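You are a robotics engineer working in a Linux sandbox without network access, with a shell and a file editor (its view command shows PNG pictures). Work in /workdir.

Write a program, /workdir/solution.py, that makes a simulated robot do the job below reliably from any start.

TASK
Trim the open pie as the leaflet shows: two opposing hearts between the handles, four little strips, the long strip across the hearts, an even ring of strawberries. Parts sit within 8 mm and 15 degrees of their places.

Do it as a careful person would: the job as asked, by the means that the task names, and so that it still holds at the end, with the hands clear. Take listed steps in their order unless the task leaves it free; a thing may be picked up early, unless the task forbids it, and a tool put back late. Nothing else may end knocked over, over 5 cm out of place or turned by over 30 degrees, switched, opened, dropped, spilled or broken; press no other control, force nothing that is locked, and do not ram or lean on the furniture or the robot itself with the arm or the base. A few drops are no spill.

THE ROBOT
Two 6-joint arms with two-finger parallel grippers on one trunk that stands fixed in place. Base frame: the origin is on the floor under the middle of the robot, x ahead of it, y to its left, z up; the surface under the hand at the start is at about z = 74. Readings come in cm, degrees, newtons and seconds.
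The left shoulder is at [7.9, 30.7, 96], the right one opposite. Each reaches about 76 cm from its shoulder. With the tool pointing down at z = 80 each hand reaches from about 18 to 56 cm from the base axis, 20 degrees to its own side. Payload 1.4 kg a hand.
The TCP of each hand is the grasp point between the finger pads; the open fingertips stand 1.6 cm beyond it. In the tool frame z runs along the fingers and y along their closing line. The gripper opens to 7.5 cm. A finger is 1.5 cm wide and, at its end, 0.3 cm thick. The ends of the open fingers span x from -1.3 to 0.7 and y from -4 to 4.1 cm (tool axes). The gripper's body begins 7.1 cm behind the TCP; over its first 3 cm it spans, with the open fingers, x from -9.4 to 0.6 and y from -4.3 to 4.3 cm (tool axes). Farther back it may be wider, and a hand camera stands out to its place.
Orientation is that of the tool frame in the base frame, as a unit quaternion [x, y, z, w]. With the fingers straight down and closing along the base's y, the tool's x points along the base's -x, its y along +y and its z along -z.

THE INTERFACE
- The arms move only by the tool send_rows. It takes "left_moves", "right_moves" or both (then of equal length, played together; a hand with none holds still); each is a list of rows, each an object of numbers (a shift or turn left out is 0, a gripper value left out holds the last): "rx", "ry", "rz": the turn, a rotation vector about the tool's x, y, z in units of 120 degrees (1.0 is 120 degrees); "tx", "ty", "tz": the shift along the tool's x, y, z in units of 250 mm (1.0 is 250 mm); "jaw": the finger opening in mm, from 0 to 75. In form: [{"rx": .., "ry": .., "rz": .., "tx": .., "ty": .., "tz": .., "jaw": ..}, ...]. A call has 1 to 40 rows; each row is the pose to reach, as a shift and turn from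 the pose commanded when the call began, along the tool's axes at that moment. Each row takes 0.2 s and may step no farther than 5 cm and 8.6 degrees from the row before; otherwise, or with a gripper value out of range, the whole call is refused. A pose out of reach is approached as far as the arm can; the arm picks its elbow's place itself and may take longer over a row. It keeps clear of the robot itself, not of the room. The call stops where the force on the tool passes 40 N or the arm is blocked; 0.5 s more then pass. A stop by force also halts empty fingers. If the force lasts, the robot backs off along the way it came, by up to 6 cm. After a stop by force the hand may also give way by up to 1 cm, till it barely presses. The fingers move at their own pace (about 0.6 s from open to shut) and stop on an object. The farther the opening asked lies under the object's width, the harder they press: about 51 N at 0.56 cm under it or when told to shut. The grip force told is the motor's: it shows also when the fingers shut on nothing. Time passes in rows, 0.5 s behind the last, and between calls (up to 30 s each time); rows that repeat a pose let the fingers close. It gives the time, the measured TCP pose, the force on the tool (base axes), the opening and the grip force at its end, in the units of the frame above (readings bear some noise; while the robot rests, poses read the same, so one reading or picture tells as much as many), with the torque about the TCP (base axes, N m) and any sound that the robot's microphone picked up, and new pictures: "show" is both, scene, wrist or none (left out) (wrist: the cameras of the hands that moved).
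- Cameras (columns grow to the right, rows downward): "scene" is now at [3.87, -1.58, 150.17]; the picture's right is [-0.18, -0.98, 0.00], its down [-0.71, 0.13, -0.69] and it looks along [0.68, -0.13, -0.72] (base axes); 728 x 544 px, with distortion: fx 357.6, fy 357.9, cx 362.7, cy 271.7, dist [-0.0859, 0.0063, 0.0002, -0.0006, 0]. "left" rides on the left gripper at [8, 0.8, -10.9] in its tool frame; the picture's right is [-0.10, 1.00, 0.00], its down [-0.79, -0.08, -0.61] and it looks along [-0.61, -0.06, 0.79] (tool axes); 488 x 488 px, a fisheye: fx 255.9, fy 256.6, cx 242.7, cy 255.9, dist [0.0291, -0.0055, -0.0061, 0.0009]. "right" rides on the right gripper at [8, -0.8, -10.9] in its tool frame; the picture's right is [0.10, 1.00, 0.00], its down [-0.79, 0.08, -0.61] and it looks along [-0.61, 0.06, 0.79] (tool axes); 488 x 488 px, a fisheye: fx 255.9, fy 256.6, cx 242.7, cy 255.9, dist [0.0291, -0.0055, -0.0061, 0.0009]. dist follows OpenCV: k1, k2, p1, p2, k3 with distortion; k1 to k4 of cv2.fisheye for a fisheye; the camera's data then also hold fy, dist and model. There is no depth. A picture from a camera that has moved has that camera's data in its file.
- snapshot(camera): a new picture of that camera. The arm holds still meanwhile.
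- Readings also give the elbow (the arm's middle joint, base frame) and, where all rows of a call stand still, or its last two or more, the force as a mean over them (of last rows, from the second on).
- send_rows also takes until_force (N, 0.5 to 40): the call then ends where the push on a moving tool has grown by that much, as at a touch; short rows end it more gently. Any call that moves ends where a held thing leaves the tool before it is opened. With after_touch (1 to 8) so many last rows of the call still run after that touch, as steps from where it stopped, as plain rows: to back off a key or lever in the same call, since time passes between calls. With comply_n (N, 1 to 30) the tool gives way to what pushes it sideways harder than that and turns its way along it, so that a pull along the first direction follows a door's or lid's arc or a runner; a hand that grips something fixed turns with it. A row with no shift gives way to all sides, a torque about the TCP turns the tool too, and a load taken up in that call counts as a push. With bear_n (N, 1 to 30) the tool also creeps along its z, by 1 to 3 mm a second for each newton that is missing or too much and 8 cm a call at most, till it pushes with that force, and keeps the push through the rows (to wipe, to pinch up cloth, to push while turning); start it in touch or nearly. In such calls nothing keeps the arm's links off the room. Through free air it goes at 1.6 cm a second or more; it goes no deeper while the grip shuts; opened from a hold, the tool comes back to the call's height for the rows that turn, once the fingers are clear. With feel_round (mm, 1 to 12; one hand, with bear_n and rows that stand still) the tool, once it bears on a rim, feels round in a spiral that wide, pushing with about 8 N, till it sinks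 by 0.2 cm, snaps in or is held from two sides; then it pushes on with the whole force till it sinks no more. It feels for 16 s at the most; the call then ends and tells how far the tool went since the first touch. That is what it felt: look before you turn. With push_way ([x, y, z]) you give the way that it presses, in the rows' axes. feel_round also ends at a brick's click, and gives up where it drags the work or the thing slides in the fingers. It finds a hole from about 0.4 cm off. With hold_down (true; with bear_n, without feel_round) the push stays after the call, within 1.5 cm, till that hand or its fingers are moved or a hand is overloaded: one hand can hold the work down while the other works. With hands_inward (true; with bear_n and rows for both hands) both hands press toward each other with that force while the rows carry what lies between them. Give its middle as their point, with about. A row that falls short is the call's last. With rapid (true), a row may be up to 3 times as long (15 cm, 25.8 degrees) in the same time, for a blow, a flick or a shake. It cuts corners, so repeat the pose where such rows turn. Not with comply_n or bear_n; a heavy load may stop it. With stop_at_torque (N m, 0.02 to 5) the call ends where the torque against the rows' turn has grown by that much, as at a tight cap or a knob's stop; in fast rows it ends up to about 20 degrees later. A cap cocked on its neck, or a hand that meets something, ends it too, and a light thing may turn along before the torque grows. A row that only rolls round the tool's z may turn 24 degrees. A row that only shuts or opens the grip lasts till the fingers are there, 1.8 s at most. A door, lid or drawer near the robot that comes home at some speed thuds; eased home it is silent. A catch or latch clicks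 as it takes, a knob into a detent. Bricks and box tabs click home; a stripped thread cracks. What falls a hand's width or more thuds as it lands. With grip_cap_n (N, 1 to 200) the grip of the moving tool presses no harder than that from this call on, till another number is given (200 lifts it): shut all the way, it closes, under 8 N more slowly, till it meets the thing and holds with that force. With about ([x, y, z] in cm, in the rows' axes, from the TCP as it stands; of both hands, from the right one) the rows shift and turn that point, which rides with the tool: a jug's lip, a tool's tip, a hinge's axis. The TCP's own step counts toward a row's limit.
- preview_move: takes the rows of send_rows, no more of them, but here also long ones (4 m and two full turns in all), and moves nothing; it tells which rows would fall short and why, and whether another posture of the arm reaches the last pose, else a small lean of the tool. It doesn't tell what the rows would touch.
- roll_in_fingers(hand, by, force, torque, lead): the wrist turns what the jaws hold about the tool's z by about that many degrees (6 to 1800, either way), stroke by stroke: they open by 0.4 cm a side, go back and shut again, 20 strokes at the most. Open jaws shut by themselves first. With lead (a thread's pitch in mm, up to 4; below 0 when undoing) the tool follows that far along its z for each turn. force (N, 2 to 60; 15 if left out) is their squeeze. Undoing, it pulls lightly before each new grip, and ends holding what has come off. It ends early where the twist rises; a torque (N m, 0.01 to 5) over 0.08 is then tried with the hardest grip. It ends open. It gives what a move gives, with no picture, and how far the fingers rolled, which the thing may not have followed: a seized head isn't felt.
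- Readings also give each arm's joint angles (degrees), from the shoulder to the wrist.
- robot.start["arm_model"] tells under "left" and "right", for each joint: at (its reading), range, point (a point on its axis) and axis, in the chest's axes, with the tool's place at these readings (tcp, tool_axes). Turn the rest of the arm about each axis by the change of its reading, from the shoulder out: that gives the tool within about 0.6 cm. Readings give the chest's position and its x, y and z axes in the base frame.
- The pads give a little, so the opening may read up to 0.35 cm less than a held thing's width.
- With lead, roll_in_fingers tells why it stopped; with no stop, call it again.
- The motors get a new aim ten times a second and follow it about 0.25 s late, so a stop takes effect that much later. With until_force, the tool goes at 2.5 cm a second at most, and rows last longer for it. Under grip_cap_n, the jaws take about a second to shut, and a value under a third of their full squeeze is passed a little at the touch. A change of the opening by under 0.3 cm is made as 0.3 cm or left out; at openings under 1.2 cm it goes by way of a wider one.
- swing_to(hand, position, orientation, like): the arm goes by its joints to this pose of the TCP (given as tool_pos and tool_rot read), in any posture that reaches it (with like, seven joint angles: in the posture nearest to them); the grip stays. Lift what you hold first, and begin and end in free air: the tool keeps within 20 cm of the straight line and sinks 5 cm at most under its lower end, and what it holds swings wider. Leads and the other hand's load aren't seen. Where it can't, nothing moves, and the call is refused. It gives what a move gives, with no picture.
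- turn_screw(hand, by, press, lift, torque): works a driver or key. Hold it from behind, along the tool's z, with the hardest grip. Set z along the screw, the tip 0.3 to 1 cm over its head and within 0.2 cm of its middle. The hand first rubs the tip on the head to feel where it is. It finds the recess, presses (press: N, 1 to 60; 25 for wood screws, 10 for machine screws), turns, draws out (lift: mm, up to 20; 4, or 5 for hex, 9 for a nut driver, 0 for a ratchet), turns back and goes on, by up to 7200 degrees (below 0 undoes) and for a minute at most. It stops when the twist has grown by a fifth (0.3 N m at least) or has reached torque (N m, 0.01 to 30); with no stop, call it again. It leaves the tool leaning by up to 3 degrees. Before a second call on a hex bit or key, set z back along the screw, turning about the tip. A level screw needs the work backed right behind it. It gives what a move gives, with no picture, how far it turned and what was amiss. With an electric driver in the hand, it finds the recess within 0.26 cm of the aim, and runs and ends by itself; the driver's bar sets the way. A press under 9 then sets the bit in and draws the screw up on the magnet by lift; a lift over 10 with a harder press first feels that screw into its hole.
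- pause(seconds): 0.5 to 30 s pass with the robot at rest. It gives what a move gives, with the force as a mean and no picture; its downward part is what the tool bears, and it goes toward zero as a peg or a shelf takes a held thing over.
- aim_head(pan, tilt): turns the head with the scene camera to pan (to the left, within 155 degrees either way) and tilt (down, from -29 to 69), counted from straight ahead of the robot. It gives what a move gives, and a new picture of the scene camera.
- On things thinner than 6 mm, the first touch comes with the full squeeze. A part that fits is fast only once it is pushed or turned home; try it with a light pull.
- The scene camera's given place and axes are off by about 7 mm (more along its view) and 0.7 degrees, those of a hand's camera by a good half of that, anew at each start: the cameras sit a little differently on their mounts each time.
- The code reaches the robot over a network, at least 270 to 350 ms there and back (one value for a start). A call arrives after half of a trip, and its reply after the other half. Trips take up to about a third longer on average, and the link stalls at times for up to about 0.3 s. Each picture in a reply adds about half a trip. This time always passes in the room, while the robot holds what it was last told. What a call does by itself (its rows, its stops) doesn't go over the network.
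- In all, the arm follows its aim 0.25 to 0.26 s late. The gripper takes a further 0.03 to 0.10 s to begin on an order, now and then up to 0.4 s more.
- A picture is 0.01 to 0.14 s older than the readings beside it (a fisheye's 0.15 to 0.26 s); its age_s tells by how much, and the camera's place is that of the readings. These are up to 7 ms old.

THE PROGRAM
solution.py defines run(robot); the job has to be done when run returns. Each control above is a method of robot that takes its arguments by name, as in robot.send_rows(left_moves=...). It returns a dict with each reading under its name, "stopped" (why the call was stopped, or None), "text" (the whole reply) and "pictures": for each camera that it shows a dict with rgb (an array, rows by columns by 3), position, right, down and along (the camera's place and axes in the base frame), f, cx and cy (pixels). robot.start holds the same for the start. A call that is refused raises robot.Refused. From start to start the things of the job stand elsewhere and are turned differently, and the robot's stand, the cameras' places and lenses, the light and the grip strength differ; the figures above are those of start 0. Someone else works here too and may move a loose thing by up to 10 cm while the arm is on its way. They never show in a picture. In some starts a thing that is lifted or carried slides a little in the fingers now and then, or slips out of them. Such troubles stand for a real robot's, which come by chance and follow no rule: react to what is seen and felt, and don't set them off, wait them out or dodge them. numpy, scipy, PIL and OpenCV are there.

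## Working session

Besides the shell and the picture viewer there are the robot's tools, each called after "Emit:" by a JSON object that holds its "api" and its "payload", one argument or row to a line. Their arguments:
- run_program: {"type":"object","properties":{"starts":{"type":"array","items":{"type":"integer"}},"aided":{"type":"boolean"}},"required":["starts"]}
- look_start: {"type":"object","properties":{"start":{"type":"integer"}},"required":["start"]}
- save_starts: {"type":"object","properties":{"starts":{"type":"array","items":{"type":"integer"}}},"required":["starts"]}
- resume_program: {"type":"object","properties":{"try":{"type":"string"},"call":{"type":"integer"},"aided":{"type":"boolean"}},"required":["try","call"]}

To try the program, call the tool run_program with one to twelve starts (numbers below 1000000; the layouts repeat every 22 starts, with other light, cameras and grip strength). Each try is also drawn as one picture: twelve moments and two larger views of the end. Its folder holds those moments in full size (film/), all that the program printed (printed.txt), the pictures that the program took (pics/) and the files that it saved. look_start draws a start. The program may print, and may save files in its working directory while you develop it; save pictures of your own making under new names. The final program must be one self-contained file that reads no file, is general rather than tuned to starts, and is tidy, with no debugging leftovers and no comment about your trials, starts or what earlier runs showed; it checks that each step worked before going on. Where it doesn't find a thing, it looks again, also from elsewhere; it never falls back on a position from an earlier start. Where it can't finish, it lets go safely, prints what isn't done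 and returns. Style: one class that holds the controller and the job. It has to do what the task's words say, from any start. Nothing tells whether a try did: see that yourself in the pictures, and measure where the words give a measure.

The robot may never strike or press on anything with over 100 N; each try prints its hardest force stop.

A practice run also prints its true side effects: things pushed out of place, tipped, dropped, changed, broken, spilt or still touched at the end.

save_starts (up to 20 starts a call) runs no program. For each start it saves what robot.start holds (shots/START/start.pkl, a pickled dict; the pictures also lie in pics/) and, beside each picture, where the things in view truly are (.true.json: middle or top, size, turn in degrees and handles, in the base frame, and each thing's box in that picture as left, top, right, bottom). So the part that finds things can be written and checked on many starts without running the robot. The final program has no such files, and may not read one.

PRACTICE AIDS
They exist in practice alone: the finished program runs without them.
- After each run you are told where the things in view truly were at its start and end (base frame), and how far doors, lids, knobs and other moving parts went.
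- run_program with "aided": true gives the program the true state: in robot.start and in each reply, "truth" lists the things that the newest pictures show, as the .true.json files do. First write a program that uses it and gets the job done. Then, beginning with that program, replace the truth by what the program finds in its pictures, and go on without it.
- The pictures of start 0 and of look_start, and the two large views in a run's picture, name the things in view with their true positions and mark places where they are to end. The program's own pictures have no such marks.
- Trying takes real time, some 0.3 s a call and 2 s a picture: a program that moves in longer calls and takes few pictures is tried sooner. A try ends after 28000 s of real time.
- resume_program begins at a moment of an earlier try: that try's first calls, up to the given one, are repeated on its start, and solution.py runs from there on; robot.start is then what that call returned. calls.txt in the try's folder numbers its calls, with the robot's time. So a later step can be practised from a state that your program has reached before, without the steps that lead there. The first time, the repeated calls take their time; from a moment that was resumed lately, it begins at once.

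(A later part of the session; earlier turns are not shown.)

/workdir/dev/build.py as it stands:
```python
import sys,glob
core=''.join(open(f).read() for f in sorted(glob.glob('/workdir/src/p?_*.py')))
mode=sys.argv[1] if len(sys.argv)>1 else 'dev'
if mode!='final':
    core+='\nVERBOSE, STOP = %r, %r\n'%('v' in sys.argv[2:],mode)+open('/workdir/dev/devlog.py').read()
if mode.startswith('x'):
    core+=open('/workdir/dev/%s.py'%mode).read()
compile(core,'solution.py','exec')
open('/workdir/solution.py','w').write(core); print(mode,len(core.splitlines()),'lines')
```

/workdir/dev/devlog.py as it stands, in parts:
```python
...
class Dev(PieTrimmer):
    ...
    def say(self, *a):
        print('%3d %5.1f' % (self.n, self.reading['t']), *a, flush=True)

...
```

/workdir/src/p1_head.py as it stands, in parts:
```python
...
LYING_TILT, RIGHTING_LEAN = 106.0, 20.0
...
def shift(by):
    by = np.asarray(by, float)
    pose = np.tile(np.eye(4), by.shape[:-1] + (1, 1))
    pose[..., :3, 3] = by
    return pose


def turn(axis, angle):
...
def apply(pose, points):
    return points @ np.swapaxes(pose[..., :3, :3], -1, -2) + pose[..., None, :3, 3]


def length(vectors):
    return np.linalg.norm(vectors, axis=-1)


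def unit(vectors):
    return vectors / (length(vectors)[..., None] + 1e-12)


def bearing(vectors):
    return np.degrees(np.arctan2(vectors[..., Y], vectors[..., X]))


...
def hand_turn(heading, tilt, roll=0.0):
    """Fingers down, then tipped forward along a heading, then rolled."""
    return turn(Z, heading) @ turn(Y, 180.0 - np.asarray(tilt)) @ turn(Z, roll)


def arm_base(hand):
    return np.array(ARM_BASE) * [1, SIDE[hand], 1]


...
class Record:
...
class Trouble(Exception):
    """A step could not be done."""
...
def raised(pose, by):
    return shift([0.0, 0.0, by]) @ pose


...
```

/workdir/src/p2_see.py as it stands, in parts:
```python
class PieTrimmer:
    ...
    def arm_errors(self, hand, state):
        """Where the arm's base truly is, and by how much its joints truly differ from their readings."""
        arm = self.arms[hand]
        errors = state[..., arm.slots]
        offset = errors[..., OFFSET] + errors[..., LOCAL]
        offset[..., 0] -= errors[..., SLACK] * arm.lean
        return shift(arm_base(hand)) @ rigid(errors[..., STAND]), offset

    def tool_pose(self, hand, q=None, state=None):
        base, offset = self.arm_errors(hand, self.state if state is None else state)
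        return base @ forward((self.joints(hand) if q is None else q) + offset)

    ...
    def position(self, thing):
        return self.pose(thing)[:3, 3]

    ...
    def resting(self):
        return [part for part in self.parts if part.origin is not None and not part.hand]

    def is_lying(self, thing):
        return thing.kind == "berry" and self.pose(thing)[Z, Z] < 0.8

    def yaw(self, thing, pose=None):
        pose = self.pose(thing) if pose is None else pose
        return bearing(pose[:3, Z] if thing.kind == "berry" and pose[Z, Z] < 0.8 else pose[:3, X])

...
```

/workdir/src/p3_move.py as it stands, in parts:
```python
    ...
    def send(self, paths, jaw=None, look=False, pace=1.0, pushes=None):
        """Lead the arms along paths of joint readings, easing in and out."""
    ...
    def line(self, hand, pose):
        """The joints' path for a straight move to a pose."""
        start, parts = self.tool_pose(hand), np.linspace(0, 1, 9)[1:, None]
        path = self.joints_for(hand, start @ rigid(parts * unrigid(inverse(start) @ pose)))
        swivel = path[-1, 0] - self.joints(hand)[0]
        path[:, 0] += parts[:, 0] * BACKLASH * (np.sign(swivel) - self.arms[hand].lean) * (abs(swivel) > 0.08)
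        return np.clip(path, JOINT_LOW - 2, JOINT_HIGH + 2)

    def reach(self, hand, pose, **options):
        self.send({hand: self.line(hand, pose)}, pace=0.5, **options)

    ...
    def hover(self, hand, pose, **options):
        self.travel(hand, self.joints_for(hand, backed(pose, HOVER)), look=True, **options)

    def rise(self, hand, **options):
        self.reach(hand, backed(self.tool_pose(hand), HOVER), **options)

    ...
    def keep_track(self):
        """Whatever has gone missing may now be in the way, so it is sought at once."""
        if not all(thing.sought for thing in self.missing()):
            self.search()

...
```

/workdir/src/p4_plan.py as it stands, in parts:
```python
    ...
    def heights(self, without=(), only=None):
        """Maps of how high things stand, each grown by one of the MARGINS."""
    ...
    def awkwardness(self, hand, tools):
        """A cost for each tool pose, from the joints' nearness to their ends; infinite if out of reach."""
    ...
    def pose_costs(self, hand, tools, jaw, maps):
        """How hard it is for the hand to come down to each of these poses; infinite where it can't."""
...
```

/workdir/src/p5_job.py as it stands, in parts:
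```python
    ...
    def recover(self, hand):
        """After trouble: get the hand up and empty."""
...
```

```bash
cd /workdir; grep -h TRIAL runs/027_start*/log.txt | sed 's/^.*TRIAL //; s/  */ /g' | sort -k1,1n -k3,3n -k2,2n | cut -c1-90
```

```text
40 -0.1 0.45 0.3 r 52 [0.05 0.13] ok dr -0.1 348>294/30 294>294/29
40 -0.1 0.45 0.3 r 55 [0.22 0.27] ok dr 0.1 350>296/15 296>364/0 364>286/50 286>286/51
40 -0.1 0.45 0.3 r 56 [0.12 0.34] ok dr 0.0 354>296/15 296>367/0 367>286/42 286>286/46
40 -0.1 0.45 0.3 r 60 [0.07 0.35] slipped ou lying dr 3.7 348>283/181 265>263/1 263>351/1
40 -0.1 0.45 0.3 r 60 [0.18 0.4 ] ok dr -0.1 351>296/31 296>296/26
40 -0.1 0.45 0.3 r 61 [0.14 0.39] ok dr 0.0 351>296/41 296>296/38
40 -0.1 0.45 0.3 r 62 [0.11 0.94] ok dr 0.4 353>245/39 245>245/38
40 -0.1 0.45 0.3 r 62 [0.18 0.89] ok dr 0.4 367>250/45 250>250/45
40 -0.1 0.45 0.3 r 65 [0.17 0.21] ok dr -0.3 343>293/44 293>293/44
40 -0.1 0.45 0.3 r 69 [0.13 0.77] ok dr 0.7 352>240/80 227>218/116
40 -0.1 0.45 0.3 r 69 [0.23 0.33] ok dr 0.0 350>298/48 298>298/41
40 -0.1 0.45 0.3 r 72 [] is not whe dr 0.0
40 0.25 0.45 0.3 r 49 [0.21 0.75] ok dr 0.4 343>252/31 252>252/30
40 0.25 0.45 0.3 r 52 [0.11 0.49] ok dr 0.3 343>265/46 265>265/44
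40 0.25 0.45 0.3 r 52 [0.14 0.72] slipped ou dr -0.6 351>268/25 268>268/26 263>354/1
40 0.25 0.45 0.3 r 59 [0.04 0.87] ok dr 0.0 354>246/40 246>246/49
40 0.25 0.45 0.3 r 61 [0.21 0.29] ok dr 0.2 350>294/30 294>294/34
40 0.25 0.45 0.3 r 61 [0.21 1.37] ers did no dr -0.1 347>254/11 254>371/0 371>238/14 238>3
40 0.25 0.45 0.3 r 63 [0.08 0.76] ok dr 0.2 348>240/55 240>240/54
40 0.25 0.45 0.3 r 63 [0.22 0.97] slipped ou dr -0.5 348>235/23 235>235/19 233>353/1
40 0.25 0.45 0.3 r 65 [0.01 0.15] ok dr -0.0 354>299/31 299>299/26
40 0.25 0.45 0.3 r 66 [0.13 0.22] ok dr -0.3 351>299/29 299>299/34
40 0.25 0.45 0.3 r 71 [0.32 1.95] ers did no dr 0.6 355>289/13 289>367/0 367>0/405 0>351/2
40 0.25 0.45 0.3 r 73 [0.23 1.12] ok LOST dr 0.2 353>180/44 180>180/42
40 -0.1 0.7 0.3 r 51 [] no room t dr -0.0
40 -0.1 0.7 0.3 r 55 [0.11 0.33] in row 5 ( dr -14.9 377>292/18 292>391/0 391>282/49 282>2
40 -0.1 0.7 0.3 r 58 [0.02 0.26] ok dr 0.2 374>292/49 292>292/45
40 -0.1 0.7 0.3 r 58 [0.11 0.54] slipped ou dr -0.5 374>288/23 288>288/13 286>376/0
40 -0.1 0.7 0.3 r 58 [0.13 0.96] ok dr 0.0 378>255/32 255>255/28
40 -0.1 0.7 0.3 r 60 [0.11 0.33] ok dr 0.2 372>291/47 291>291/43
40 -0.1 0.7 0.3 r 61 [-0.04 0.09] ok dr -0.0 381>298/47 298>298/41
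40 -0.1 0.7 0.3 r 62 [0.17 1. ] ok dr 0.7 370>250/40 250>250/36
40 -0.1 0.7 0.3 r 68 [0.18 0.99] ok dr 0.5 384>255/50 255>255/52
40 -0.1 0.7 0.3 r 70 [0.09 0.27] ok dr -0.2 374>293/46 293>293/43
40 -0.1 0.7 0.3 r 72 [0.17 0.8 ] slipped ou dr 0.0 369>282/172 236>239/0 239>378/1
40 -0.1 0.7 0.3 r 73 [0.19 0.47] ok dr 0.1 378>296/43 296>296/43
40 0.25 0.7 0.3 r 52 [0.05 0.09] in row 4 ( lying dr -7.6 377>292/44 292>292/39
40 0.25 0.7 0.3 r 55 [0.08 0.36] ok dr 0.2 377>262/15 262>391/0 391>296/15 296>394/0 394>2
40 0.25 0.7 0.3 r 59 [0.06 0.79] slipped ou dr -0.5 381>293/13 293>394/1 394>266/16 266>39
40 0.25 0.7 0.3 r 59 [0.1 0.95] slipped ou dr -0.8 378>242/47 242>242/51 234>374/1
40 0.25 0.7 0.3 r 60 [0.11 1.26] slipped ou dr -0.4 372>220/22 220>220/25 216>376/0
40 0.25 0.7 0.3 r 62 [0.12 0.6 ] ok dr 0.3 377>264/22 264>266/23
40 0.25 0.7 0.3 r 62 [0.24 0.7 ] ok dr 0.2 370>259/28 259>259/35
40 0.25 0.7 0.3 r 65 [0.02 0.23] ok dr 0.1 380>296/33 296>296/35
40 0.25 0.7 0.3 r 69 [0.13 1.11] ok dr 0.1 378>242/61 242>242/67
40 0.25 0.7 0.3 r 71 [0.11 0.84] ok dr 0.4 369>302/9 302>390/1 390>247/56 239>239/47
40 0.25 0.7 0.3 r 72 [0.34 1.16] slipped ou dr 0.2 367>254/12 254>394/0 394>238/14 238>398
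40 0.25 0.7 0.3 r 72 [] is not whe dr 0.0
40 -0.1 0.9 0.6 r 58 [0.09 0.25] ok dr 0.2 335>292/57 292>289/61
40 -0.1 0.9 0.6 r 58 [0.14 0.51] slipped ou dr -0.7 335>308/13 308>410/1 410>289/7 289>417
40 -0.1 0.9 0.6 r 58 [0.16 0.71] slipped ou dr -0.2 332>271/25 271>268/30 264>396/0
40 -0.1 0.9 0.6 r 63 [0.07 0.24] ok dr 0.2 338>304/27 304>304/29
40 -0.1 0.9 0.6 r 64 [0.11 0.18] ok dr -0.2 339>304/28 304>304/35
40 -0.1 0.9 0.6 r 65 [0.2 0.33] ok dr -0.0 333>299/27 299>299/22
40 -0.1 0.9 0.6 r 66 [0.03 0.19] ok dr -0.0 335>307/14 307>408/1 408>296/41 296>296/38
40 -0.1 0.9 0.6 r 67 [0.23 0.36] ok dr 0.1 333>306/12 306>415/0 415>299/21 299>299/26
40 -0.1 0.9 0.6 r 69 [0.13 1.11] slipped ou dr -1.0 331>250/162 245>247/2 247>396/0
40 -0.1 0.9 0.6 r 70 [0.06 0.06] slipped ou dr 0.0 337>279/40 279>282/1 282>391/0
40 -0.1 0.9 0.6 r 72 [0.18 0.38] ok dr -0.0 341>294/32 294>298/39
40 -0.1 0.9 0.6 r 73 [0.21 0.81] ok dr 0.4 331>305/15 305>415/1 415>269/63 269>269/55
40 0.25 0.9 0.6 r 51 [0.22 0.59] slipped ou dr -0.0 335>281/14 281>408/0 408>265/24 265>26
40 0.25 0.9 0.6 r 55 [0.09 0.28] ok dr 0.2 340>279/163 282>282/54
40 0.25 0.9 0.6 r 58 [0.11 0.53] slipped ou dr -0.2 331>285/98 289>285/4 285>394/1
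40 0.25 0.9 0.6 r 63 [0.21 1.95] ers did no dr -0.0 335>0/423 0>400/1
40 0.25 0.9 0.6 r 66 [0.15 0.62] ok dr 0.8 333>306/19 306>415/0 415>269/29 269>269/28
40 0.25 0.9 0.6 r 66 [] no room t dr 0.0
40 0.25 0.9 0.6 r 68 [0.02 0.21] in row 6 ( dr 0.8 332>273/27 273>279/54
40 0.25 0.9 0.6 r 69 [0.13 0.3 ] ok dr 0.1 338>288/46 288>288/38
40 0.25 0.9 0.6 r 70 [0.11 1.33] slipped ou dr 1.0 337>176/50 176>176/1 176>396/0
40 0.25 0.9 0.6 r 70 [0.27 0.73] ok dr -0.4 336>257/32 257>257/36
40 0.25 0.9 0.6 r 72 [0.22 0.71] ok dr 0.1 338>198/55 198>198/62
40 0.25 0.9 0.6 r 73 [0.16 0.32] ok dr -0.0 339>292/53 292>292/55
50 -0.1 0.45 0.3 r 53 [0.16 1.31] slipped ou dr -0.7 361>268/6 268>387/1 387>234/17 234>38
50 -0.1 0.45 0.3 r 55 [0.06 0.33] ok dr 0.1 367>303/23 303>303/30
50 -0.1 0.45 0.3 r 58 [0.04 0.25] ok dr 0.0 363>308/33 308>308/31
50 -0.1 0.45 0.3 r 60 [0.15 1.15] slipped ou dr -0.1 365>238/31 238>238/32 231>370/0
50 -0.1 0.45 0.3 r 61 [0.18 1.3 ] ers did no dr 0.8 370>257/15 257>386/3 386>262/11 262>39
50 -0.1 0.45 0.3 r 69 [0.32 1.67] ers did no dr 2.9 372>260/18 260>378/0 378>0/340 0>369/1
50 0.25 0.45 0.3 r 52 [0.02 0.7 ] slipped ou dr -0.2 380>257/30 257>257/34 252>361/0
50 0.25 0.45 0.3 r 56 [0.06 0.9 ] slipped ou dr -0.4 364>248/15 248>377/0 377>255/12 255>3
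50 0.25 0.45 0.3 r 57 [0.11 1.51] slipped ou dr -0.5 365>222/14 222>383/1 383>185/31 185>1
50 0.25 0.45 0.3 r 61 [0.02 1.59] ers did no dr -0.5 355>156/26 156>363/1
50 0.25 0.45 0.3 r 61 [0.19 1.58] slipped ou dr 2.3 353>195/24 195>192/11 189>369/2
50 0.25 0.45 0.3 r 62 [0.13 1.68] ers did no dr -0.6 367>170/19 170>386/0 386>0/137 0>370/
50 -0.1 0.7 0.3 r 52 [0.12 0.89] slipped ou dr -0.0 387>273/15 273>403/1 403>281/18 281>41
50 -0.1 0.7 0.3 r 55 [0.13 0.96] slipped ou dr -0.5 391>252/24 252>252/23 248>388/1
50 -0.1 0.7 0.3 r 60 [0.07 1.22] slipped ou dr -0.7 386>246/15 246>406/1 406>230/18 230>41
50 -0.1 0.7 0.3 r 62 [0.09 1.98] ers did no dr -0.2 382>235/17 235>406/1 406>194/19 194>41
50 -0.1 0.7 0.3 r 63 [0.22 1.8 ] ers did no dr -0.2 394>155/29 155>394/0
50 -0.1 0.7 0.3 r 71 [0.17 1.7 ] slipped ou lying dr -1.1 396>167/26 167>167/29 163>392/0
50 0.25 0.7 0.3 r 51 [0.04 0.33] slipped ou dr -0.4 377>291/22 291>291/21 286>387/1
50 0.25 0.7 0.3 r 52 [0.15 1.59] slipped ou lying dr 18.5 401>201/22 201>201/20 197>394/1
50 0.25 0.7 0.3 r 59 [0.12 0.85] slipped ou dr -0.6 394>250/29 250>250/25 246>394/0
50 0.25 0.7 0.3 r 59 [0.19 1. ] slipped ou dr -0.4 389>240/26 240>240/27 233>394/1
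50 0.25 0.7 0.3 r 63 [0.21 1.76] ers did no dr -0.5 400>223/13 223>403/1 403>152/15 152>39
50 0.25 0.7 0.3 r 73 [] no room t dr -0.0
50 -0.1 0.9 0.6 r 55 [0.12 0.87] ok dr 0.5 354>255/41 255>255/40
50 -0.1 0.9 0.6 r 62 [0.06 0.31] ok dr 0.1 353>302/47 302>302/41
50 -0.1 0.9 0.6 r 72 [0.03 0.88] slipped ou lying dr -3.0 350>257/25 257>257/25 253>414/2
50 -0.1 0.9 0.6 r 73 [0.13 1.45] ok lying dr -0.6 350>195/64 198>201/33
50 -0.1 0.9 0.6 r 73 [0.3 2.47] ers did no dr 0.3 355>8/0 8>410/0
50 -0.1 0.9 0.6 r 75 [0.14 1.8 ] ers did no dr 0.0 356>317/17 317>429/0 429>0/372 0>413/1
50 0.25 0.9 0.6 r 59 [0.08 0.93] slipped ou dr -0.5 350>253/14 253>422/1 422>242/22 242>24
50 0.25 0.9 0.6 r 60 [-0.03 1.23] ers did no dr -0.7 355>183/16 183>433/0 433>0/212 0>410/
50 0.25 0.9 0.6 r 62 [0.14 1.63] ers did no dr -0.2 353>202/19 202>432/0 432>0/398 0>413/1
50 0.25 0.9 0.6 r 63 [0.01 1.7 ] ers did no dr -0.5 350>208/17 208>428/0 428>201/19 201>43
50 0.25 0.9 0.6 r 72 [0.15 1.19] ers did no dr 2.2 348>179/9 179>429/2 429>0/1 0>413/1
50 0.25 0.9 0.6 r 74 [0.22 1.8 ] ers did no dr 0.5 354>153/16 153>415/1
90 0.6 0 0.5 r 62 [-0.16 -0.47] ok dr -1.0
90 0.6 0 0.5 r 64 [-0.11 -0.49] ok dr -0.5
90 0.6 0 0.5 r 65 [-0.06 -0.59] ok dr -0.0
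90 0.6 0 0.5 r 69 [-0.02 -0.81] ok dr -0.7
90 0.6 0 0.5 r 72 [-0.13 -0.58] ok dr -0.0
90 0.6 0 0.5 r 73 [ 0.12 -0.52] ok dr -0.6
90 0.6 0 1.2 r 61 [-0.22 -0.04] ok dr -3.1
90 0.6 0 1.2 r 64 [-0.15 -1.3 ] ok dr -0.4
90 0.6 0 1.2 r 65 [-0.01 -0.97] ok dr -1.3
90 0.6 0 1.2 r 68 [-0.19 -1.64] ok dr -1.2
90 0.6 0 1.2 r 72 [-0.08 -0.69] ok dr -1.5
90 0.6 0 1.2 r 73 [-0.06 -1.3 ] ok dr -1.4
90 1.2 0 0.5 r 58 [-0.22 -0.2 ] ok dr -2.3
90 1.2 0 0.5 r 58 [-0.22 0.05] ok dr -1.7
90 1.2 0 0.5 r 63 [-0.13 -0.56] ok dr -0.4
90 1.2 0 0.5 r 64 [-0.11 -0.41] ok dr -1.2
90 1.2 0 0.5 r 67 [-0.11 -0.66] ok dr -0.1
90 1.2 0 0.5 r 73 [-0.1 -0.67] ok dr -0.6
90 1.2 0 1.2 r 57 [-0.2 -0.11] ok dr -2.5
90 1.2 0 1.2 r 63 [-0.08 -0.4 ] ok dr -1.1
90 1.2 0 1.2 r 63 [-0.09 -0.54] ok dr -0.9
90 1.2 0 1.2 r 67 [-0.13 -1.57] ok dr -0.0
90 1.2 0 1.2 r 70 [-0.24 0.05] ok dr -2.6
90 1.2 0 1.2 r 71 [-0.16 0.28] ok dr -2.0
```

```bash
cd /workdir/dev; cat > xrake.py <<'E'


def rake_hold(kind, tilt, sign, over, lying):
    if kind == 'flat':
        tool = shift([0, 0, 1.7] if not lying else apply(turn(Y, LYING_TILT), np.array([[-1.36, 0, -0.8]]))[0]) @ hand_turn(0, tilt, 90 * sign)
        return Record(tool=tool @ shift([0.1, np.sign(tool[Z, Y]) * (0.3 + 0.26 * over), over - 1.6]), jaw=0.0, cost=0)
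    roll, jaw, mid, z = {'v0': (0, 1.6, 0.0, 1.1), 'v40': (40, 2.3, -0.32, 0.72)}[kind]
    tool = hand_turn(0, tilt, roll * sign)
    side = unit(tool[:3, Y] * [1, 1, 0]) * np.sign(tool[Z, Y] + 1e-9)
    return Record(tool=shift(mid * side + [0, 0, z]) @ tool @ shift([-0.7, 0, over - 1.6]), jaw=jaw, cost=0)


class Dev(Dev):
    def rake(self, b, offset, jaw, press):
        target = lambda: shift(self.position(b)) @ offset
        self.hover('right', target(), jaw=3.0)
        self.reach('right', raised(target(), 2.0), look=True)
        self.reach('right', raised(target(), 0.7), jaw=jaw)
        pose = target()
        self.reach('right', raised(pose, -press))
        self.zs = [self.tool_pose('right')[Z, 3] - pose[Z, 3]]
        back = -unit(pose[:3, Z] * [1, 1, 0])
        for d in (2.5, 5.0):
            self.send({'right': self.line('right', shift(d * back) @ raised(pose, -press))}, pace=0.25)
            self.zs.append(self.tool_pose('right')[Z, 3] - pose[Z, 3])
        self.reach('right', raised(self.tool_pose('right'), 3.0))
        b.lost = True
        self.rise('right', look=True, jaw=4.0)
        self.keep_track()

    def fetch_pie(self):
        r = lambda p: length((self.position(p) - self.arm_errors('right', self.state)[0][:3, 3])[:2])
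        rng = np.random.default_rng(int(abs(self.state).sum() * 1e6))
        combos = [(kind, tilt, over, press) for kind, tilt, overs in (('flat', 68, (1.0, 2.0)), ('v0', 56, (0.7,)), ('v40', 63, (0.6, 1.2))) for over in overs for press in (1.0, 2.0)]
        combos += combos[:6]
        rng.shuffle(combos)
        for kind, tilt, over, press in combos:
            self.searches = 0
            self.keep_track()
            B = sorted([p for p in self.resting() if p.kind == 'berry' and not p.lost and (kind == 'flat' or not self.is_lying(p))], key=lambda p: -r(p))
            for b in B:
                lying = self.is_lying(b)
                holds = [rake_hold(kind, tilt, s, over, lying) for s in (1, -1)]
                radial = bearing(self.position(b) - arm_base('right'))
                tools = []
                for h in holds:
                    for a in np.arange(-25, 26, 5.0):
                        t = turn(Z, radial + a) @ shift(-h.tool[:3, 3] * 0) @ h.tool
                        if lying:
                            top = apply(turn(Y, LYING_TILT), np.array([[-1.36, 0, -0.8]]))[0]
                            t = shift((turn(Z, self.yaw(b)) @ np.r_[top, 1])[:3] - (turn(Z, radial + a) @ np.r_[top, 1])[:3]) @ t
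                        tools.append(t)
                tools = np.array(tools)
                maps = self.heights([b])
                at = shift(self.position(b)) @ tools
                k = self.pose_costs('right', at, holds[0].jaw, maps) + self.pose_costs('right', shift(-5 * unit(at[:, :3, Z] * [1, 1, 0])) @ at, holds[0].jaw, maps)
                k[self.awkwardness('right', shift(0.2 * unit(self.position(b) - arm_base('right'))) @ at) > 99] = np.inf
                if np.isfinite(k.min()):
                    break
            else:
                continue
            before, r0, self.zs, out = self.position(b), r(b), [], 'ok'
            try:
                self.rake(b, tools[np.argmin(k)], holds[0].jaw, press)
            except (Trouble, self.robot.Refused) as trouble:
                out = str(trouble)[8:18]
                self.recover('right')
                self.keep_track()
            self.say('TRIAL', kind, over, press, 'r %.0f' % r0, 'L' * int(lying), np.round(self.zs, 1), out, 'lying' * int(self.is_lying(b)), 'LOST' * b.lost, 'dr %.1f' % (r(b) - r0))
        raise Trouble('stop')
E
cd ..; python dev/build.py xrake v
```

```text
xrake 1756 lines
```

Emit:
{"api": "run_program", "payload": {
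  "starts": [0,5,7,10,16],
  "aided": true
}}

```text
start 0: the program ran to its end; ended at 461 s after 151 calls; force stops 0; side effects: none; picture: runs/028_start0/film.png
truly, at the start (base frame, cm): thick pastry heart middle [54.6, 26.0, 75.2], turned 99.0 degrees; thick pastry heart middle [51.4, 17.1, 75.2], turned -90.0 degrees; little pastry strip middle [44.4, 29.2, 75.2], turned -12.0 degrees; little pastry strip middle [43.7, 24.5, 75.2], turned -4.0 degrees; little pastry strip middle [42.0, 20.9, 75.2], turned -34.0 degrees; little pastry strip middle [42.4, 15.2, 75.2], turned -4.0 degrees; long pastry strip middle [45.2, 9.7, 75.2], turned -6.0 degrees; hulled strawberry middle [68.6, -54.0, 75.7], turned 51.0 degrees; hulled strawberry middle [37.2, -33.3, 75.7], turned -60.0 degrees; hulled strawberry middle [72.6, -48.3, 75.7], turned 127.0 degrees; hulled strawberry middle [49.0, -51.1, 76.5], turned 86.0 degrees; hulled strawberry middle [28.8, -32.9, 75.7], turned -19.0 degrees; hulled strawberry middle [48.7, -64.0, 75.7], turned 172.0 degrees; hulled strawberry middle [54.9, -43.3, 76.5], turned 178.0 degrees; hulled strawberry middle [71.7, -61.1, 75.7], turned 73.0 degrees; hulled strawberry middle [35.6, -21.1, 75.7], turned -87.0 degrees
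truly, at the end (base frame, cm): thick pastry heart middle [54.6, 26.0, 75.2], turned 99.0 degrees; thick pastry heart middle [51.4, 17.1, 75.2], turned -90.0 degrees; little pastry strip middle [44.4, 29.2, 75.2], turned -12.0 degrees; little pastry strip middle [43.7, 24.5, 75.2], turned -4.0 degrees; little pastry strip middle [42.0, 20.9, 75.2], turned -34.0 degrees; little pastry strip middle [42.4, 15.2, 75.2], turned -4.0 degrees; long pastry strip middle [45.2, 9.7, 75.2], turned -6.0 degrees; hulled strawberry middle [65.2, -54.4, 75.6], turned 77.0 degrees; hulled strawberry middle [37.2, -33.3, 75.7], turned -60.0 degrees; hulled strawberry middle [66.6, -45.2, 75.7], turned 130.0 degrees; hulled strawberry middle [46.8, -50.0, 76.5], turned 80.0 degrees; hulled strawberry middle [28.8, -32.9, 75.7], turned -19.0 degrees; hulled strawberry middle [45.4, -61.0, 75.7], turned 168.0 degrees; hulled strawberry middle [53.4, -42.9, 76.5], turned 172.0 degrees; hulled strawberry middle [63.8, -57.4, 75.7], turned 69.0 degrees; hulled strawberry middle [35.6, -21.1, 75.7], turned -87.0 degrees
Trouble: stop
Not done: heart, heart, little strip, little strip, little strip, little strip, long strip, berry, berry, berr
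real 346 s, cpu 23 s

start 5: the program ran to its end; ended at 393 s after 111 calls; force stops 0; side effects: none; picture: runs/028_start5/film.png
truly, at the start (base frame, cm): thick pastry heart middle [48.6, 7.5, 75.2], turned 11.0 degrees; thick pastry heart middle [44.6, -1.0, 75.2], turned 46.0 degrees; little pastry strip middle [39.4, 11.7, 75.2], turned -13.0 degrees; little pastry strip middle [38.7, 7.1, 75.2], turned -5.0 degrees; little pastry strip middle [37.9, 2.4, 75.2], turned -13.0 degrees; little pastry strip middle [37.1, -2.2, 75.2], turned -5.0 degrees; long pastry strip middle [38.7, -9.4, 75.2], turned -13.0 degrees; hulled strawberry middle [55.0, -69.5, 76.5], turned -40.0 degrees; hulled strawberry middle [64.1, -60.5, 75.7], turned 109.0 degrees; hulled strawberry middle [26.5, -46.2, 75.7], turned -25.0 degrees; hulled strawberry middle [44.4, -78.7, 75.7], turned 143.0 degrees; hulled strawberry middle [64.6, -77.1, 75.7], turned -73.0 degrees; hulled strawberry middle [73.1, -50.6, 75.7], turned -103.0 degrees; hulled strawberry middle [24.8, -59.4, 75.7], turned 127.0 degrees; hulled strawberry middle [56.2, -60.9, 76.5], turned -114.0 degrees; hulled strawberry middle [37.7, -39.3, 75.7], turned 112.0 degrees
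truly, at the end (base frame, cm): thick pastry heart middle [48.6, 7.5, 75.2], turned 11.0 degrees; thick pastry heart middle [44.6, -1.0, 75.2], turned 46.0 degrees; little pastry strip middle [39.4, 11.7, 75.2], turned -13.0 degrees; little pastry strip middle [38.7, 7.1, 75.2], turned -5.0 degrees; little pastry strip middle [37.9, 2.4, 75.2], turned -13.0 degrees; little pastry strip middle [37.1, -2.2, 75.2], turned -5.0 degrees; long pastry strip middle [38.7, -9.4, 75.2], turned -13.0 degrees; hulled strawberry middle [55.0, -69.5, 76.5], turned -40.0 degrees; hulled strawberry middle [64.1, -60.5, 75.7], turned 109.0 degrees; hulled strawberry middle [26.5, -46.2, 75.7], turned -25.0 degrees; hulled strawberry middle [44.4, -78.7, 75.7], turned 143.0 degrees; hulled strawberry middle [64.6, -77.1, 75.7], turned -73.0 degrees; hulled strawberry middle [73.1, -50.6, 75.7], turned -103.0 degrees; hulled strawberry middle [24.1, -54.4, 75.7], turned 121.0 degrees; hulled strawberry middle [56.2, -60.9, 76.5], turned -114.0 degrees; hulled strawberry middle [34.4, -35.8, 75.7], turned 118.0 degrees
Trouble: stop
Not done: heart, heart, little strip, little strip, little strip, little strip, long strip, berry, berry, berr
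real 289 s, cpu 23 s

start 7: the program ran to its end; ended at 467 s after 152 calls; force stops 0; side effects: none; picture: runs/028_start7/film.png
truly, at the start (base frame, cm): thick pastry heart middle [57.1, 29.7, 75.2], turned -47.0 degrees; thick pastry heart middle [54.3, 22.6, 75.2], turned -88.0 degrees; little pastry strip middle [46.9, 34.4, 75.2], turned -10.0 degrees; little pastry strip middle [46.4, 29.7, 75.2], turned -2.0 degrees; little pastry strip middle [44.6, 25.4, 75.2], turned 141.0 degrees; little pastry strip middle [45.3, 20.4, 75.2], turned -2.0 degrees; long pastry strip middle [48.4, 15.0, 75.2], turned -4.0 degrees; hulled strawberry middle [67.3, -51.7, 75.7], turned 14.0 degrees; hulled strawberry middle [77.7, -37.9, 75.7], turned -135.0 degrees; hulled strawberry middle [32.0, -52.6, 75.7], turned 6.0 degrees; hulled strawberry middle [74.4, -29.2, 75.7], turned 15.0 degrees; hulled strawberry middle [41.2, -51.6, 75.7], turned -8.0 degrees; hulled strawberry middle [57.6, -61.3, 75.7], turned -56.0 degrees; hulled strawberry middle [58.5, -30.0, 76.5], turned 92.0 degrees; hulled strawberry middle [49.4, -49.9, 76.5], turned 47.0 degrees; hulled strawberry middle [54.1, -35.7, 76.5], turned -156.0 degrees
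truly, at the end (base frame, cm): thick pastry heart middle [57.1, 29.7, 75.2], turned -47.0 degrees; thick pastry heart middle [54.3, 22.6, 75.2], turned -88.0 degrees; little pastry strip middle [46.9, 34.4, 75.2], turned -10.0 degrees; little pastry strip middle [46.4, 29.7, 75.2], turned -2.0 degrees; little pastry strip middle [44.6, 25.4, 75.2], turned 141.0 degrees; little pastry strip middle [45.3, 20.4, 75.2], turned -2.0 degrees; long pastry strip middle [48.4, 15.0, 75.2], turned -4.0 degrees; hulled strawberry middle [56.1, -53.7, 75.2], turned -23.0 degrees; hulled strawberry middle [63.0, -39.7, 75.6], turned -95.0 degrees; hulled strawberry middle [32.0, -52.6, 75.7], turned 6.0 degrees; hulled strawberry middle [74.4, -29.2, 75.7], turned 15.0 degrees; hulled strawberry middle [41.2, -51.6, 75.7], turned -8.0 degrees; hulled strawberry middle [41.6, -59.9, 75.7], turned -55.0 degrees; hulled strawberry middle [50.7, -23.7, 75.2], turned -167.0 degrees; hulled strawberry middle [48.6, -49.8, 76.5], turned 46.0 degrees; hulled strawberry middle [48.7, -37.3, 76.5], turned -168.0 degrees
Trouble: stop
Not done: heart, heart, little strip, little strip, little strip, little strip, long strip, berry, berry, berr
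real 356 s, cpu 21 s

start 10: the program ran to its end; ended at 460 s after 151 calls; force stops 0; side effects: none; picture: runs/028_start10/film.png
truly, at the start (base frame, cm): thick pastry heart middle [55.4, 30.2, 75.2], turned -78.0 degrees; thick pastry heart middle [58.4, 22.4, 75.2], turned -62.0 degrees; little pastry strip middle [44.6, 30.6, 75.2], turned -54.0 degrees; little pastry strip middle [46.2, 25.2, 75.2], turned -75.0 degrees; little pastry strip middle [49.7, 20.8, 75.2], turned 16.0 degrees; little pastry strip middle [51.4, 16.3, 75.2], turned 24.0 degrees; long pastry strip middle [56.5, 12.9, 75.2], turned 22.0 degrees; hulled strawberry middle [75.5, -51.5, 75.7], turned 89.0 degrees; hulled strawberry middle [59.7, -60.2, 75.7], turned -48.0 degrees; hulled strawberry middle [78.3, -35.3, 75.7], turned 171.0 degrees; hulled strawberry middle [44.2, -39.7, 75.7], turned 23.0 degrees; hulled strawberry middle [43.9, -47.0, 75.7], turned 147.0 degrees; hulled strawberry middle [49.8, -6.4, 75.7], turned 87.0 degrees; hulled strawberry middle [65.5, -32.2, 76.5], turned 72.0 degrees; hulled strawberry middle [39.3, -21.3, 75.7], turned 168.0 degrees; hulled strawberry middle [46.7, -14.3, 75.7], turned 18.0 degrees
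truly, at the end (base frame, cm): thick pastry heart middle [55.4, 30.2, 75.2], turned -78.0 degrees; thick pastry heart middle [58.4, 22.4, 75.2], turned -62.0 degrees; little pastry strip middle [44.6, 30.6, 75.2], turned -54.0 degrees; little pastry strip middle [46.2, 25.2, 75.2], turned -75.0 degrees; little pastry strip middle [49.7, 20.8, 75.2], turned 16.0 degrees; little pastry strip middle [51.4, 16.3, 75.2], turned 24.0 degrees; long pastry strip middle [56.5, 12.9, 75.2], turned 22.0 degrees; hulled strawberry middle [70.1, -46.7, 75.2], turned -85.0 degrees; hulled strawberry middle [53.4, -60.3, 75.7], turned -43.0 degrees; hulled strawberry middle [71.1, -36.3, 75.7], turned 162.0 degrees; hulled strawberry middle [44.2, -39.7, 75.7], turned 23.0 degrees; hulled strawberry middle [43.9, -47.0, 75.7], turned 147.0 degrees; hulled strawberry middle [49.8, -6.4, 75.7], turned 87.0 degrees; hulled strawberry middle [59.4, -31.7, 76.5], turned 80.0 degrees; hulled strawberry middle [39.3, -21.3, 75.7], turned 168.0 degrees; hulled strawberry middle [46.7, -14.3, 75.7], turned 18.0 degrees
Trouble: stop
Not done: heart, heart, little strip, little strip, little strip, little strip, long strip, berry, berry, berr
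real 350 s, cpu 20 s

start 16: the program ran to its end; ended at 447 s after 152 calls; force stops 0; side effects: none; picture: runs/028_start16/film.png
truly, at the start (base frame, cm): thick pastry heart middle [50.8, 25.1, 75.2], turned -91.0 degrees; thick pastry heart middle [53.0, 14.7, 75.2], turned -17.0 degrees; little pastry strip middle [42.0, 26.5, 75.2], turned 3.0 degrees; little pastry strip middle [42.5, 21.8, 75.2], turned 11.0 degrees; little pastry strip middle [43.1, 17.1, 75.2], turned 3.0 degrees; little pastry strip middle [43.7, 12.5, 75.2], turned 11.0 degrees; long pastry strip middle [47.9, 8.0, 75.2], turned 9.0 degrees; hulled strawberry middle [74.7, -52.1, 75.2], turned 109.0 degrees; hulled strawberry middle [75.4, -44.2, 75.2], turned 135.0 degrees; hulled strawberry middle [35.3, -27.3, 75.7], turned 89.0 degrees; hulled strawberry middle [65.6, -49.9, 76.5], turned 128.0 degrees; hulled strawberry middle [51.0, -52.9, 75.9], turned -112.0 degrees; hulled strawberry middle [71.8, -33.0, 75.2], turned 169.0 degrees; hulled strawberry middle [35.7, -53.6, 75.7], turned -28.0 degrees; hulled strawberry middle [69.4, -57.3, 76.5], turned -18.0 degrees; hulled strawberry middle [62.5, -44.0, 76.5], turned -104.0 degrees
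truly, at the end (base frame, cm): thick pastry heart middle [50.8, 25.1, 75.2], turned -91.0 degrees; thick pastry heart middle [53.0, 14.7, 75.2], turned -17.0 degrees; little pastry strip middle [42.0, 26.5, 75.2], turned 3.0 degrees; little pastry strip middle [42.5, 21.8, 75.2], turned 11.0 degrees; little pastry strip middle [43.1, 17.1, 75.2], turned 3.0 degrees; little pastry strip middle [43.7, 12.5, 75.2], turned 11.0 degrees; long pastry strip middle [47.9, 8.0, 75.2], turned 9.0 degrees; hulled strawberry middle [74.6, -49.1, 75.2], turned -103.0 degrees; hulled strawberry middle [75.4, -44.2, 75.2], turned 135.0 degrees; hulled strawberry middle [35.3, -27.3, 75.7], turned 89.0 degrees; hulled strawberry middle [49.1, -45.9, 75.2], turned 64.0 degrees; hulled strawberry middle [45.7, -51.4, 75.7], turned -120.0 degrees; hulled strawberry middle [71.8, -33.0, 75.2], turned 169.0 degrees; hulled strawberry middle [35.7, -53.6, 75.7], turned -28.0 degrees; hulled strawberry middle [49.0, -56.0, 75.2], turned 145.0 degrees; hulled strawberry middle [49.9, -38.5, 75.2], turned -85.0 degrees
Trouble: stop
Not done: heart, heart, little strip, little strip, little strip, little strip, long strip, berry, berry, berr
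real 340 s, cpu 21 s
```

```bash
cd /workdir; grep -h TRIAL runs/028_start*/log.txt | sed 's/^.*TRIAL //; s/  */ /g' | sort | cut -c1-90
```

```text
flat 1.0 1.0 r 61 [-0.1 -0.2 -1. ] ok dr -2.3
flat 1.0 1.0 r 68 L [-0.1 0.4 -1.3] ok lying dr -0.5
flat 1.0 1.0 r 68 [-0.2 -1. -1.5] ok dr 0.0
flat 1.0 1.0 r 68 [-0.3 -0.1 -1.8] ok dr -1.9
flat 1.0 1.0 r 71 L [-0.1 0.3 -1.1] ok lying dr -0.2
flat 1.0 1.0 r 71 [-0.1 0.1 0. ] ok dr -4.1
flat 1.0 1.0 r 72 L [-0.1 0.1 -1.2] ok lying dr 0.0
flat 1.0 1.0 r 73 [-0.1 -0. -1.2] ok dr -2.1
flat 1.0 2.0 r 43 L [-0.2 -0.2 -0.4] ok lying dr -1.8
flat 1.0 2.0 r 54 [-0.1 -0.2 -0.2] ok dr -3.3
flat 1.0 2.0 r 58 [-0.1 -0.2 -0.2] ok dr -3.5
flat 1.0 2.0 r 60 [-0.1 -0.2 -0.2] ok dr -2.7
flat 1.0 2.0 r 67 L [-1.1 -1. -1. ] ok lying dr -0.2
flat 1.0 2.0 r 68 L [-0.1 0.6 -1.1] ok lying dr -0.1
flat 1.0 2.0 r 70 [-0.2 -0.3 -1.8] ok dr -1.8
flat 1.0 2.0 r 71 L [-0.2 0. -1. ] ok lying dr -0.1
flat 1.0 2.0 r 74 [-0.3 -0.3 -0.3] ok dr -3.7
flat 2.0 1.0 r 45 L [-0.1 0.1 0.2] ok lying dr -2.0
flat 2.0 1.0 r 59 [-0.1 -0.1 -0. ] ok dr -2.7
flat 2.0 1.0 r 60 L [-0.1 0.2 0.3] ok lying dr -4.0
flat 2.0 1.0 r 61 [-0.1 0. 0.1] ok dr -3.3
flat 2.0 1.0 r 69 L [-0.3 0.2 -1.4] ok lying dr -1.5
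flat 2.0 1.0 r 70 L [-0.1 0.2 0. ] ok lying dr -1.2
flat 2.0 1.0 r 70 [-0.2 -0. 0.1] ok dr -2.6
flat 2.0 1.0 r 71 L [-0.1 0. -1. ] ok lying dr 0.0
flat 2.0 1.0 r 72 L [-0.3 -0. 0.2] ok lying dr -0.7
flat 2.0 2.0 r 41 L [-0.2 -0.2 -0.1] ok lying dr -0.8
flat 2.0 2.0 r 51 [-0.2 -0.4 -0.4] ok dr -4.2
flat 2.0 2.0 r 58 [-0.2 -0.2 -0.2] ok dr -3.7
flat 2.0 2.0 r 65 [-0.2 -0.2 -0.3] ok dr -4.3
flat 2.0 2.0 r 67 L [-0.3 0.3 -0.9] ok lying dr -0.0
flat 2.0 2.0 r 67 L [-1. -0.9 -0.8] ok dr 1.4
flat 2.0 2.0 r 67 [-0.2 -0.3 -0.1] ok dr -2.4
flat 2.0 2.0 r 72 [-0.3 -0.2 -0.3] ok dr -4.1
flat 2.0 2.0 r 73 [-0.1 0. 0. ] ok dr -4.1
v0 0.7 1.0 r 34 [-0.3 -0.2 -0.1] ok dr -4.0
v0 0.7 1.0 r 48 [-0.3 -0.4 -0.5] ok lying dr -2.2
v0 0.7 1.0 r 52 [-0.1 -0. -0.4] ok dr -3.6
v0 0.7 1.0 r 52 [-0.4 -0.3 -0.3] ok dr -4.6
v0 0.7 1.0 r 54 [-0.3 -0.2 -0.2] ok dr -4.4
v0 0.7 1.0 r 66 [-0. 0. 0.1] ok dr -4.6
v0 0.7 1.0 r 68 [-0.1 0.1 0.4] ok lying dr -1.3
v0 0.7 1.0 r 68 [-0.1 0.1 0.7] ok dr -1.9
v0 0.7 1.0 r 69 [ 0. -0.2 -0.2] ok dr -4.2
v0 0.7 1.0 r 70 [-0.1 -0. 0.2] ok dr -4.5
v0 0.7 2.0 r 35 [-0.6 -0.6 -0.6] ok dr -4.5
v0 0.7 2.0 r 51 [-0.6 -0.6 -0.8] ok dr -5.5
v0 0.7 2.0 r 53 [-0.6 -0.7 -1.9] ok lying dr -7.3
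v0 0.7 2.0 r 59 [-0.5 0.1 -0.9] ok lying dr 1.5
v0 0.7 2.0 r 66 [-0.4 -0.4 -0.5] ok dr -4.8
v0 0.7 2.0 r 66 [-0.5 0. 0.5] ok dr 1.5
v0 0.7 2.0 r 68 [-0.4 -0.4 -0.3] ok dr -5.1
v0 0.7 2.0 r 68 [-0.4 0. 0.4] ok lying dr -0.7
v0 0.7 2.0 r 70 [-0.4 -0.2 -0.2] ok dr -4.0
v40 0.6 1.0 r 48 [-0.3 -0.3 -0.4] ok dr -4.4
v40 0.6 1.0 r 56 [-0.9 -0.9 -0.9] ok dr 3.7
v40 0.6 1.0 r 61 [-0.1 0. 0. ] ok dr -3.4
v40 0.6 1.0 r 63 [-0.1 -0. 0.1] ok dr -4.4
v40 0.6 2.0 r 48 [-0.6 -0.1 -0.1] ok lying dr -3.8
v40 0.6 2.0 r 58 [-0.4 -0.4 -0.5] ok dr -4.7
v40 0.6 2.0 r 65 [-0.3 -0.2 -0. ] ok dr -2.5
v40 0.6 2.0 r 69 [-0.2 0.3 -0.4] ok lying dr 0.6
v40 0.6 2.0 r 69 [-0.6 -0.3 -0.2] ok dr 2.0
v40 1.2 1.0 r 57 [-0.2 -0.2 -0.2] ok dr -4.1
v40 1.2 1.0 r 57 [-0.3 -0.1 -1.5] ok lying dr -6.6
v40 1.2 1.0 r 59 [-0.3 -0.1 -0.1] ok dr -4.7
v40 1.2 1.0 r 62 [-0.1 0.5 -0.1] ok lying dr -1.8
v40 1.2 2.0 r 50 [-0.7 -1. -1.4] ok lying dr -5.4
v40 1.2 2.0 r 51 [-0.3 0.7 0.7] ok dr -0.4
v40 1.2 2.0 r 52 [-0.2 0.5 0.6] ok dr -0.1
v40 1.2 2.0 r 61 [-0.2 0.4 0.4] ok dr -0.5
```

```bash
cd /workdir; python - <<'E'
import glob,re,collections
F=[];kind=None;rows=[]
for f in sorted(glob.glob('runs/02[0-3]_start*/log.txt')):
    for l in open(f):
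        if 'PICK' in l: kind=l.split('PICK')[1].split()[0]; pl=l
        if ' grip ' in l and kind and kind.startswith('berry'):
            g=re.findall(r'(\d+)>(\d+)/(\d+)',l); m=max(int(x[2]) for x in g); F.append(m)
            if m>65 or len(g)>4: rows.append((f[5:16],'L' if 'lying' in pl else '',re.findall(r'tilt \S+',pl)[0],l.split('grip')[1].strip()))
import numpy as np
print(len(F),np.histogram(F,[0,20,30,40,50,60,70,100,150,500])[0])
for r in rows: print(*r)
E
```

```text
131 [ 0 21 30 20 28 14  0  1 17]
023_start0/  tilt 2/2 True 411>265/17 265>425/0 425>265/12 265>428/1 428>248/101 248>241/80
023_start1/  tilt 46/46 True 403>252/163 262>266/29
023_start2/  tilt 37/38 True 403>259/69 259>259/63
023_start4/  tilt 25/26 True 408>262/19 262>422/1 422>264/13 264>434/1 434>259/30 259>259/34
023_start7/  tilt 56/58 False 383>0/245
023_start7/  tilt 56/58 False 381>0/289
023_start7/ L tilt 50/36 False 409>0/282
023_start7/ L tilt 50/36 False 411>0/259
023_start7/ L tilt 50/36 False 405>0/388
023_start7/ L tilt 50/36 False 405>0/199
023_start7/ L tilt 50/36 False 409>0/339
023_start7/ L tilt 50/36 False 403>0/227
023_start7/ L tilt 50/36 False 407>0/392
023_start7/ L tilt 50/36 False 409>0/281
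023_start7/ L tilt 50/36 False 407>0/386
023_start7/ L tilt 50/36 False 405>0/199
023_start7/ L tilt 50/36 False 409>0/336
023_start7/ L tilt 50/36 False 405>0/187
023_start7/  tilt 2/2 False 343>0/391
023_start7/  tilt 2/2 False 409>0/291
```

```bash
cd /workdir; for s in 0 6 7 9 10 11; do echo == $s; python - $s <<'E'
import sys,re
for l in open('runs/027_start%s/log.txt'%sys.argv[1]):
    if 'PICK' in l: b=l.split('PICK')[1].split()[0]
    if ' grip ' in l:
        g=re.findall(r'(\d+)>(\d+)/(\d+)',l)
        if any(int(x[2])>62 and int(x[1])>50 for x in g): print(b,l.split('grip')[1].strip())
E
done
```

```text
== 0
berry8 True 340>279/163 282>282/54
== 6
berry16 True 348>283/181 265>263/1
== 7
berry15 True 352>240/80 227>218/116
== 9
berry8 True 378>242/61 242>242/67
berry8 True 369>282/172 236>239/0
berry7 True 350>195/64 198>201/33
== 10
berry16 True 331>305/15 305>415/1 415>269/63 269>269/55
berry10 True 331>250/162 245>247/2
== 11
berry12 True 331>285/98 289>285/4
```

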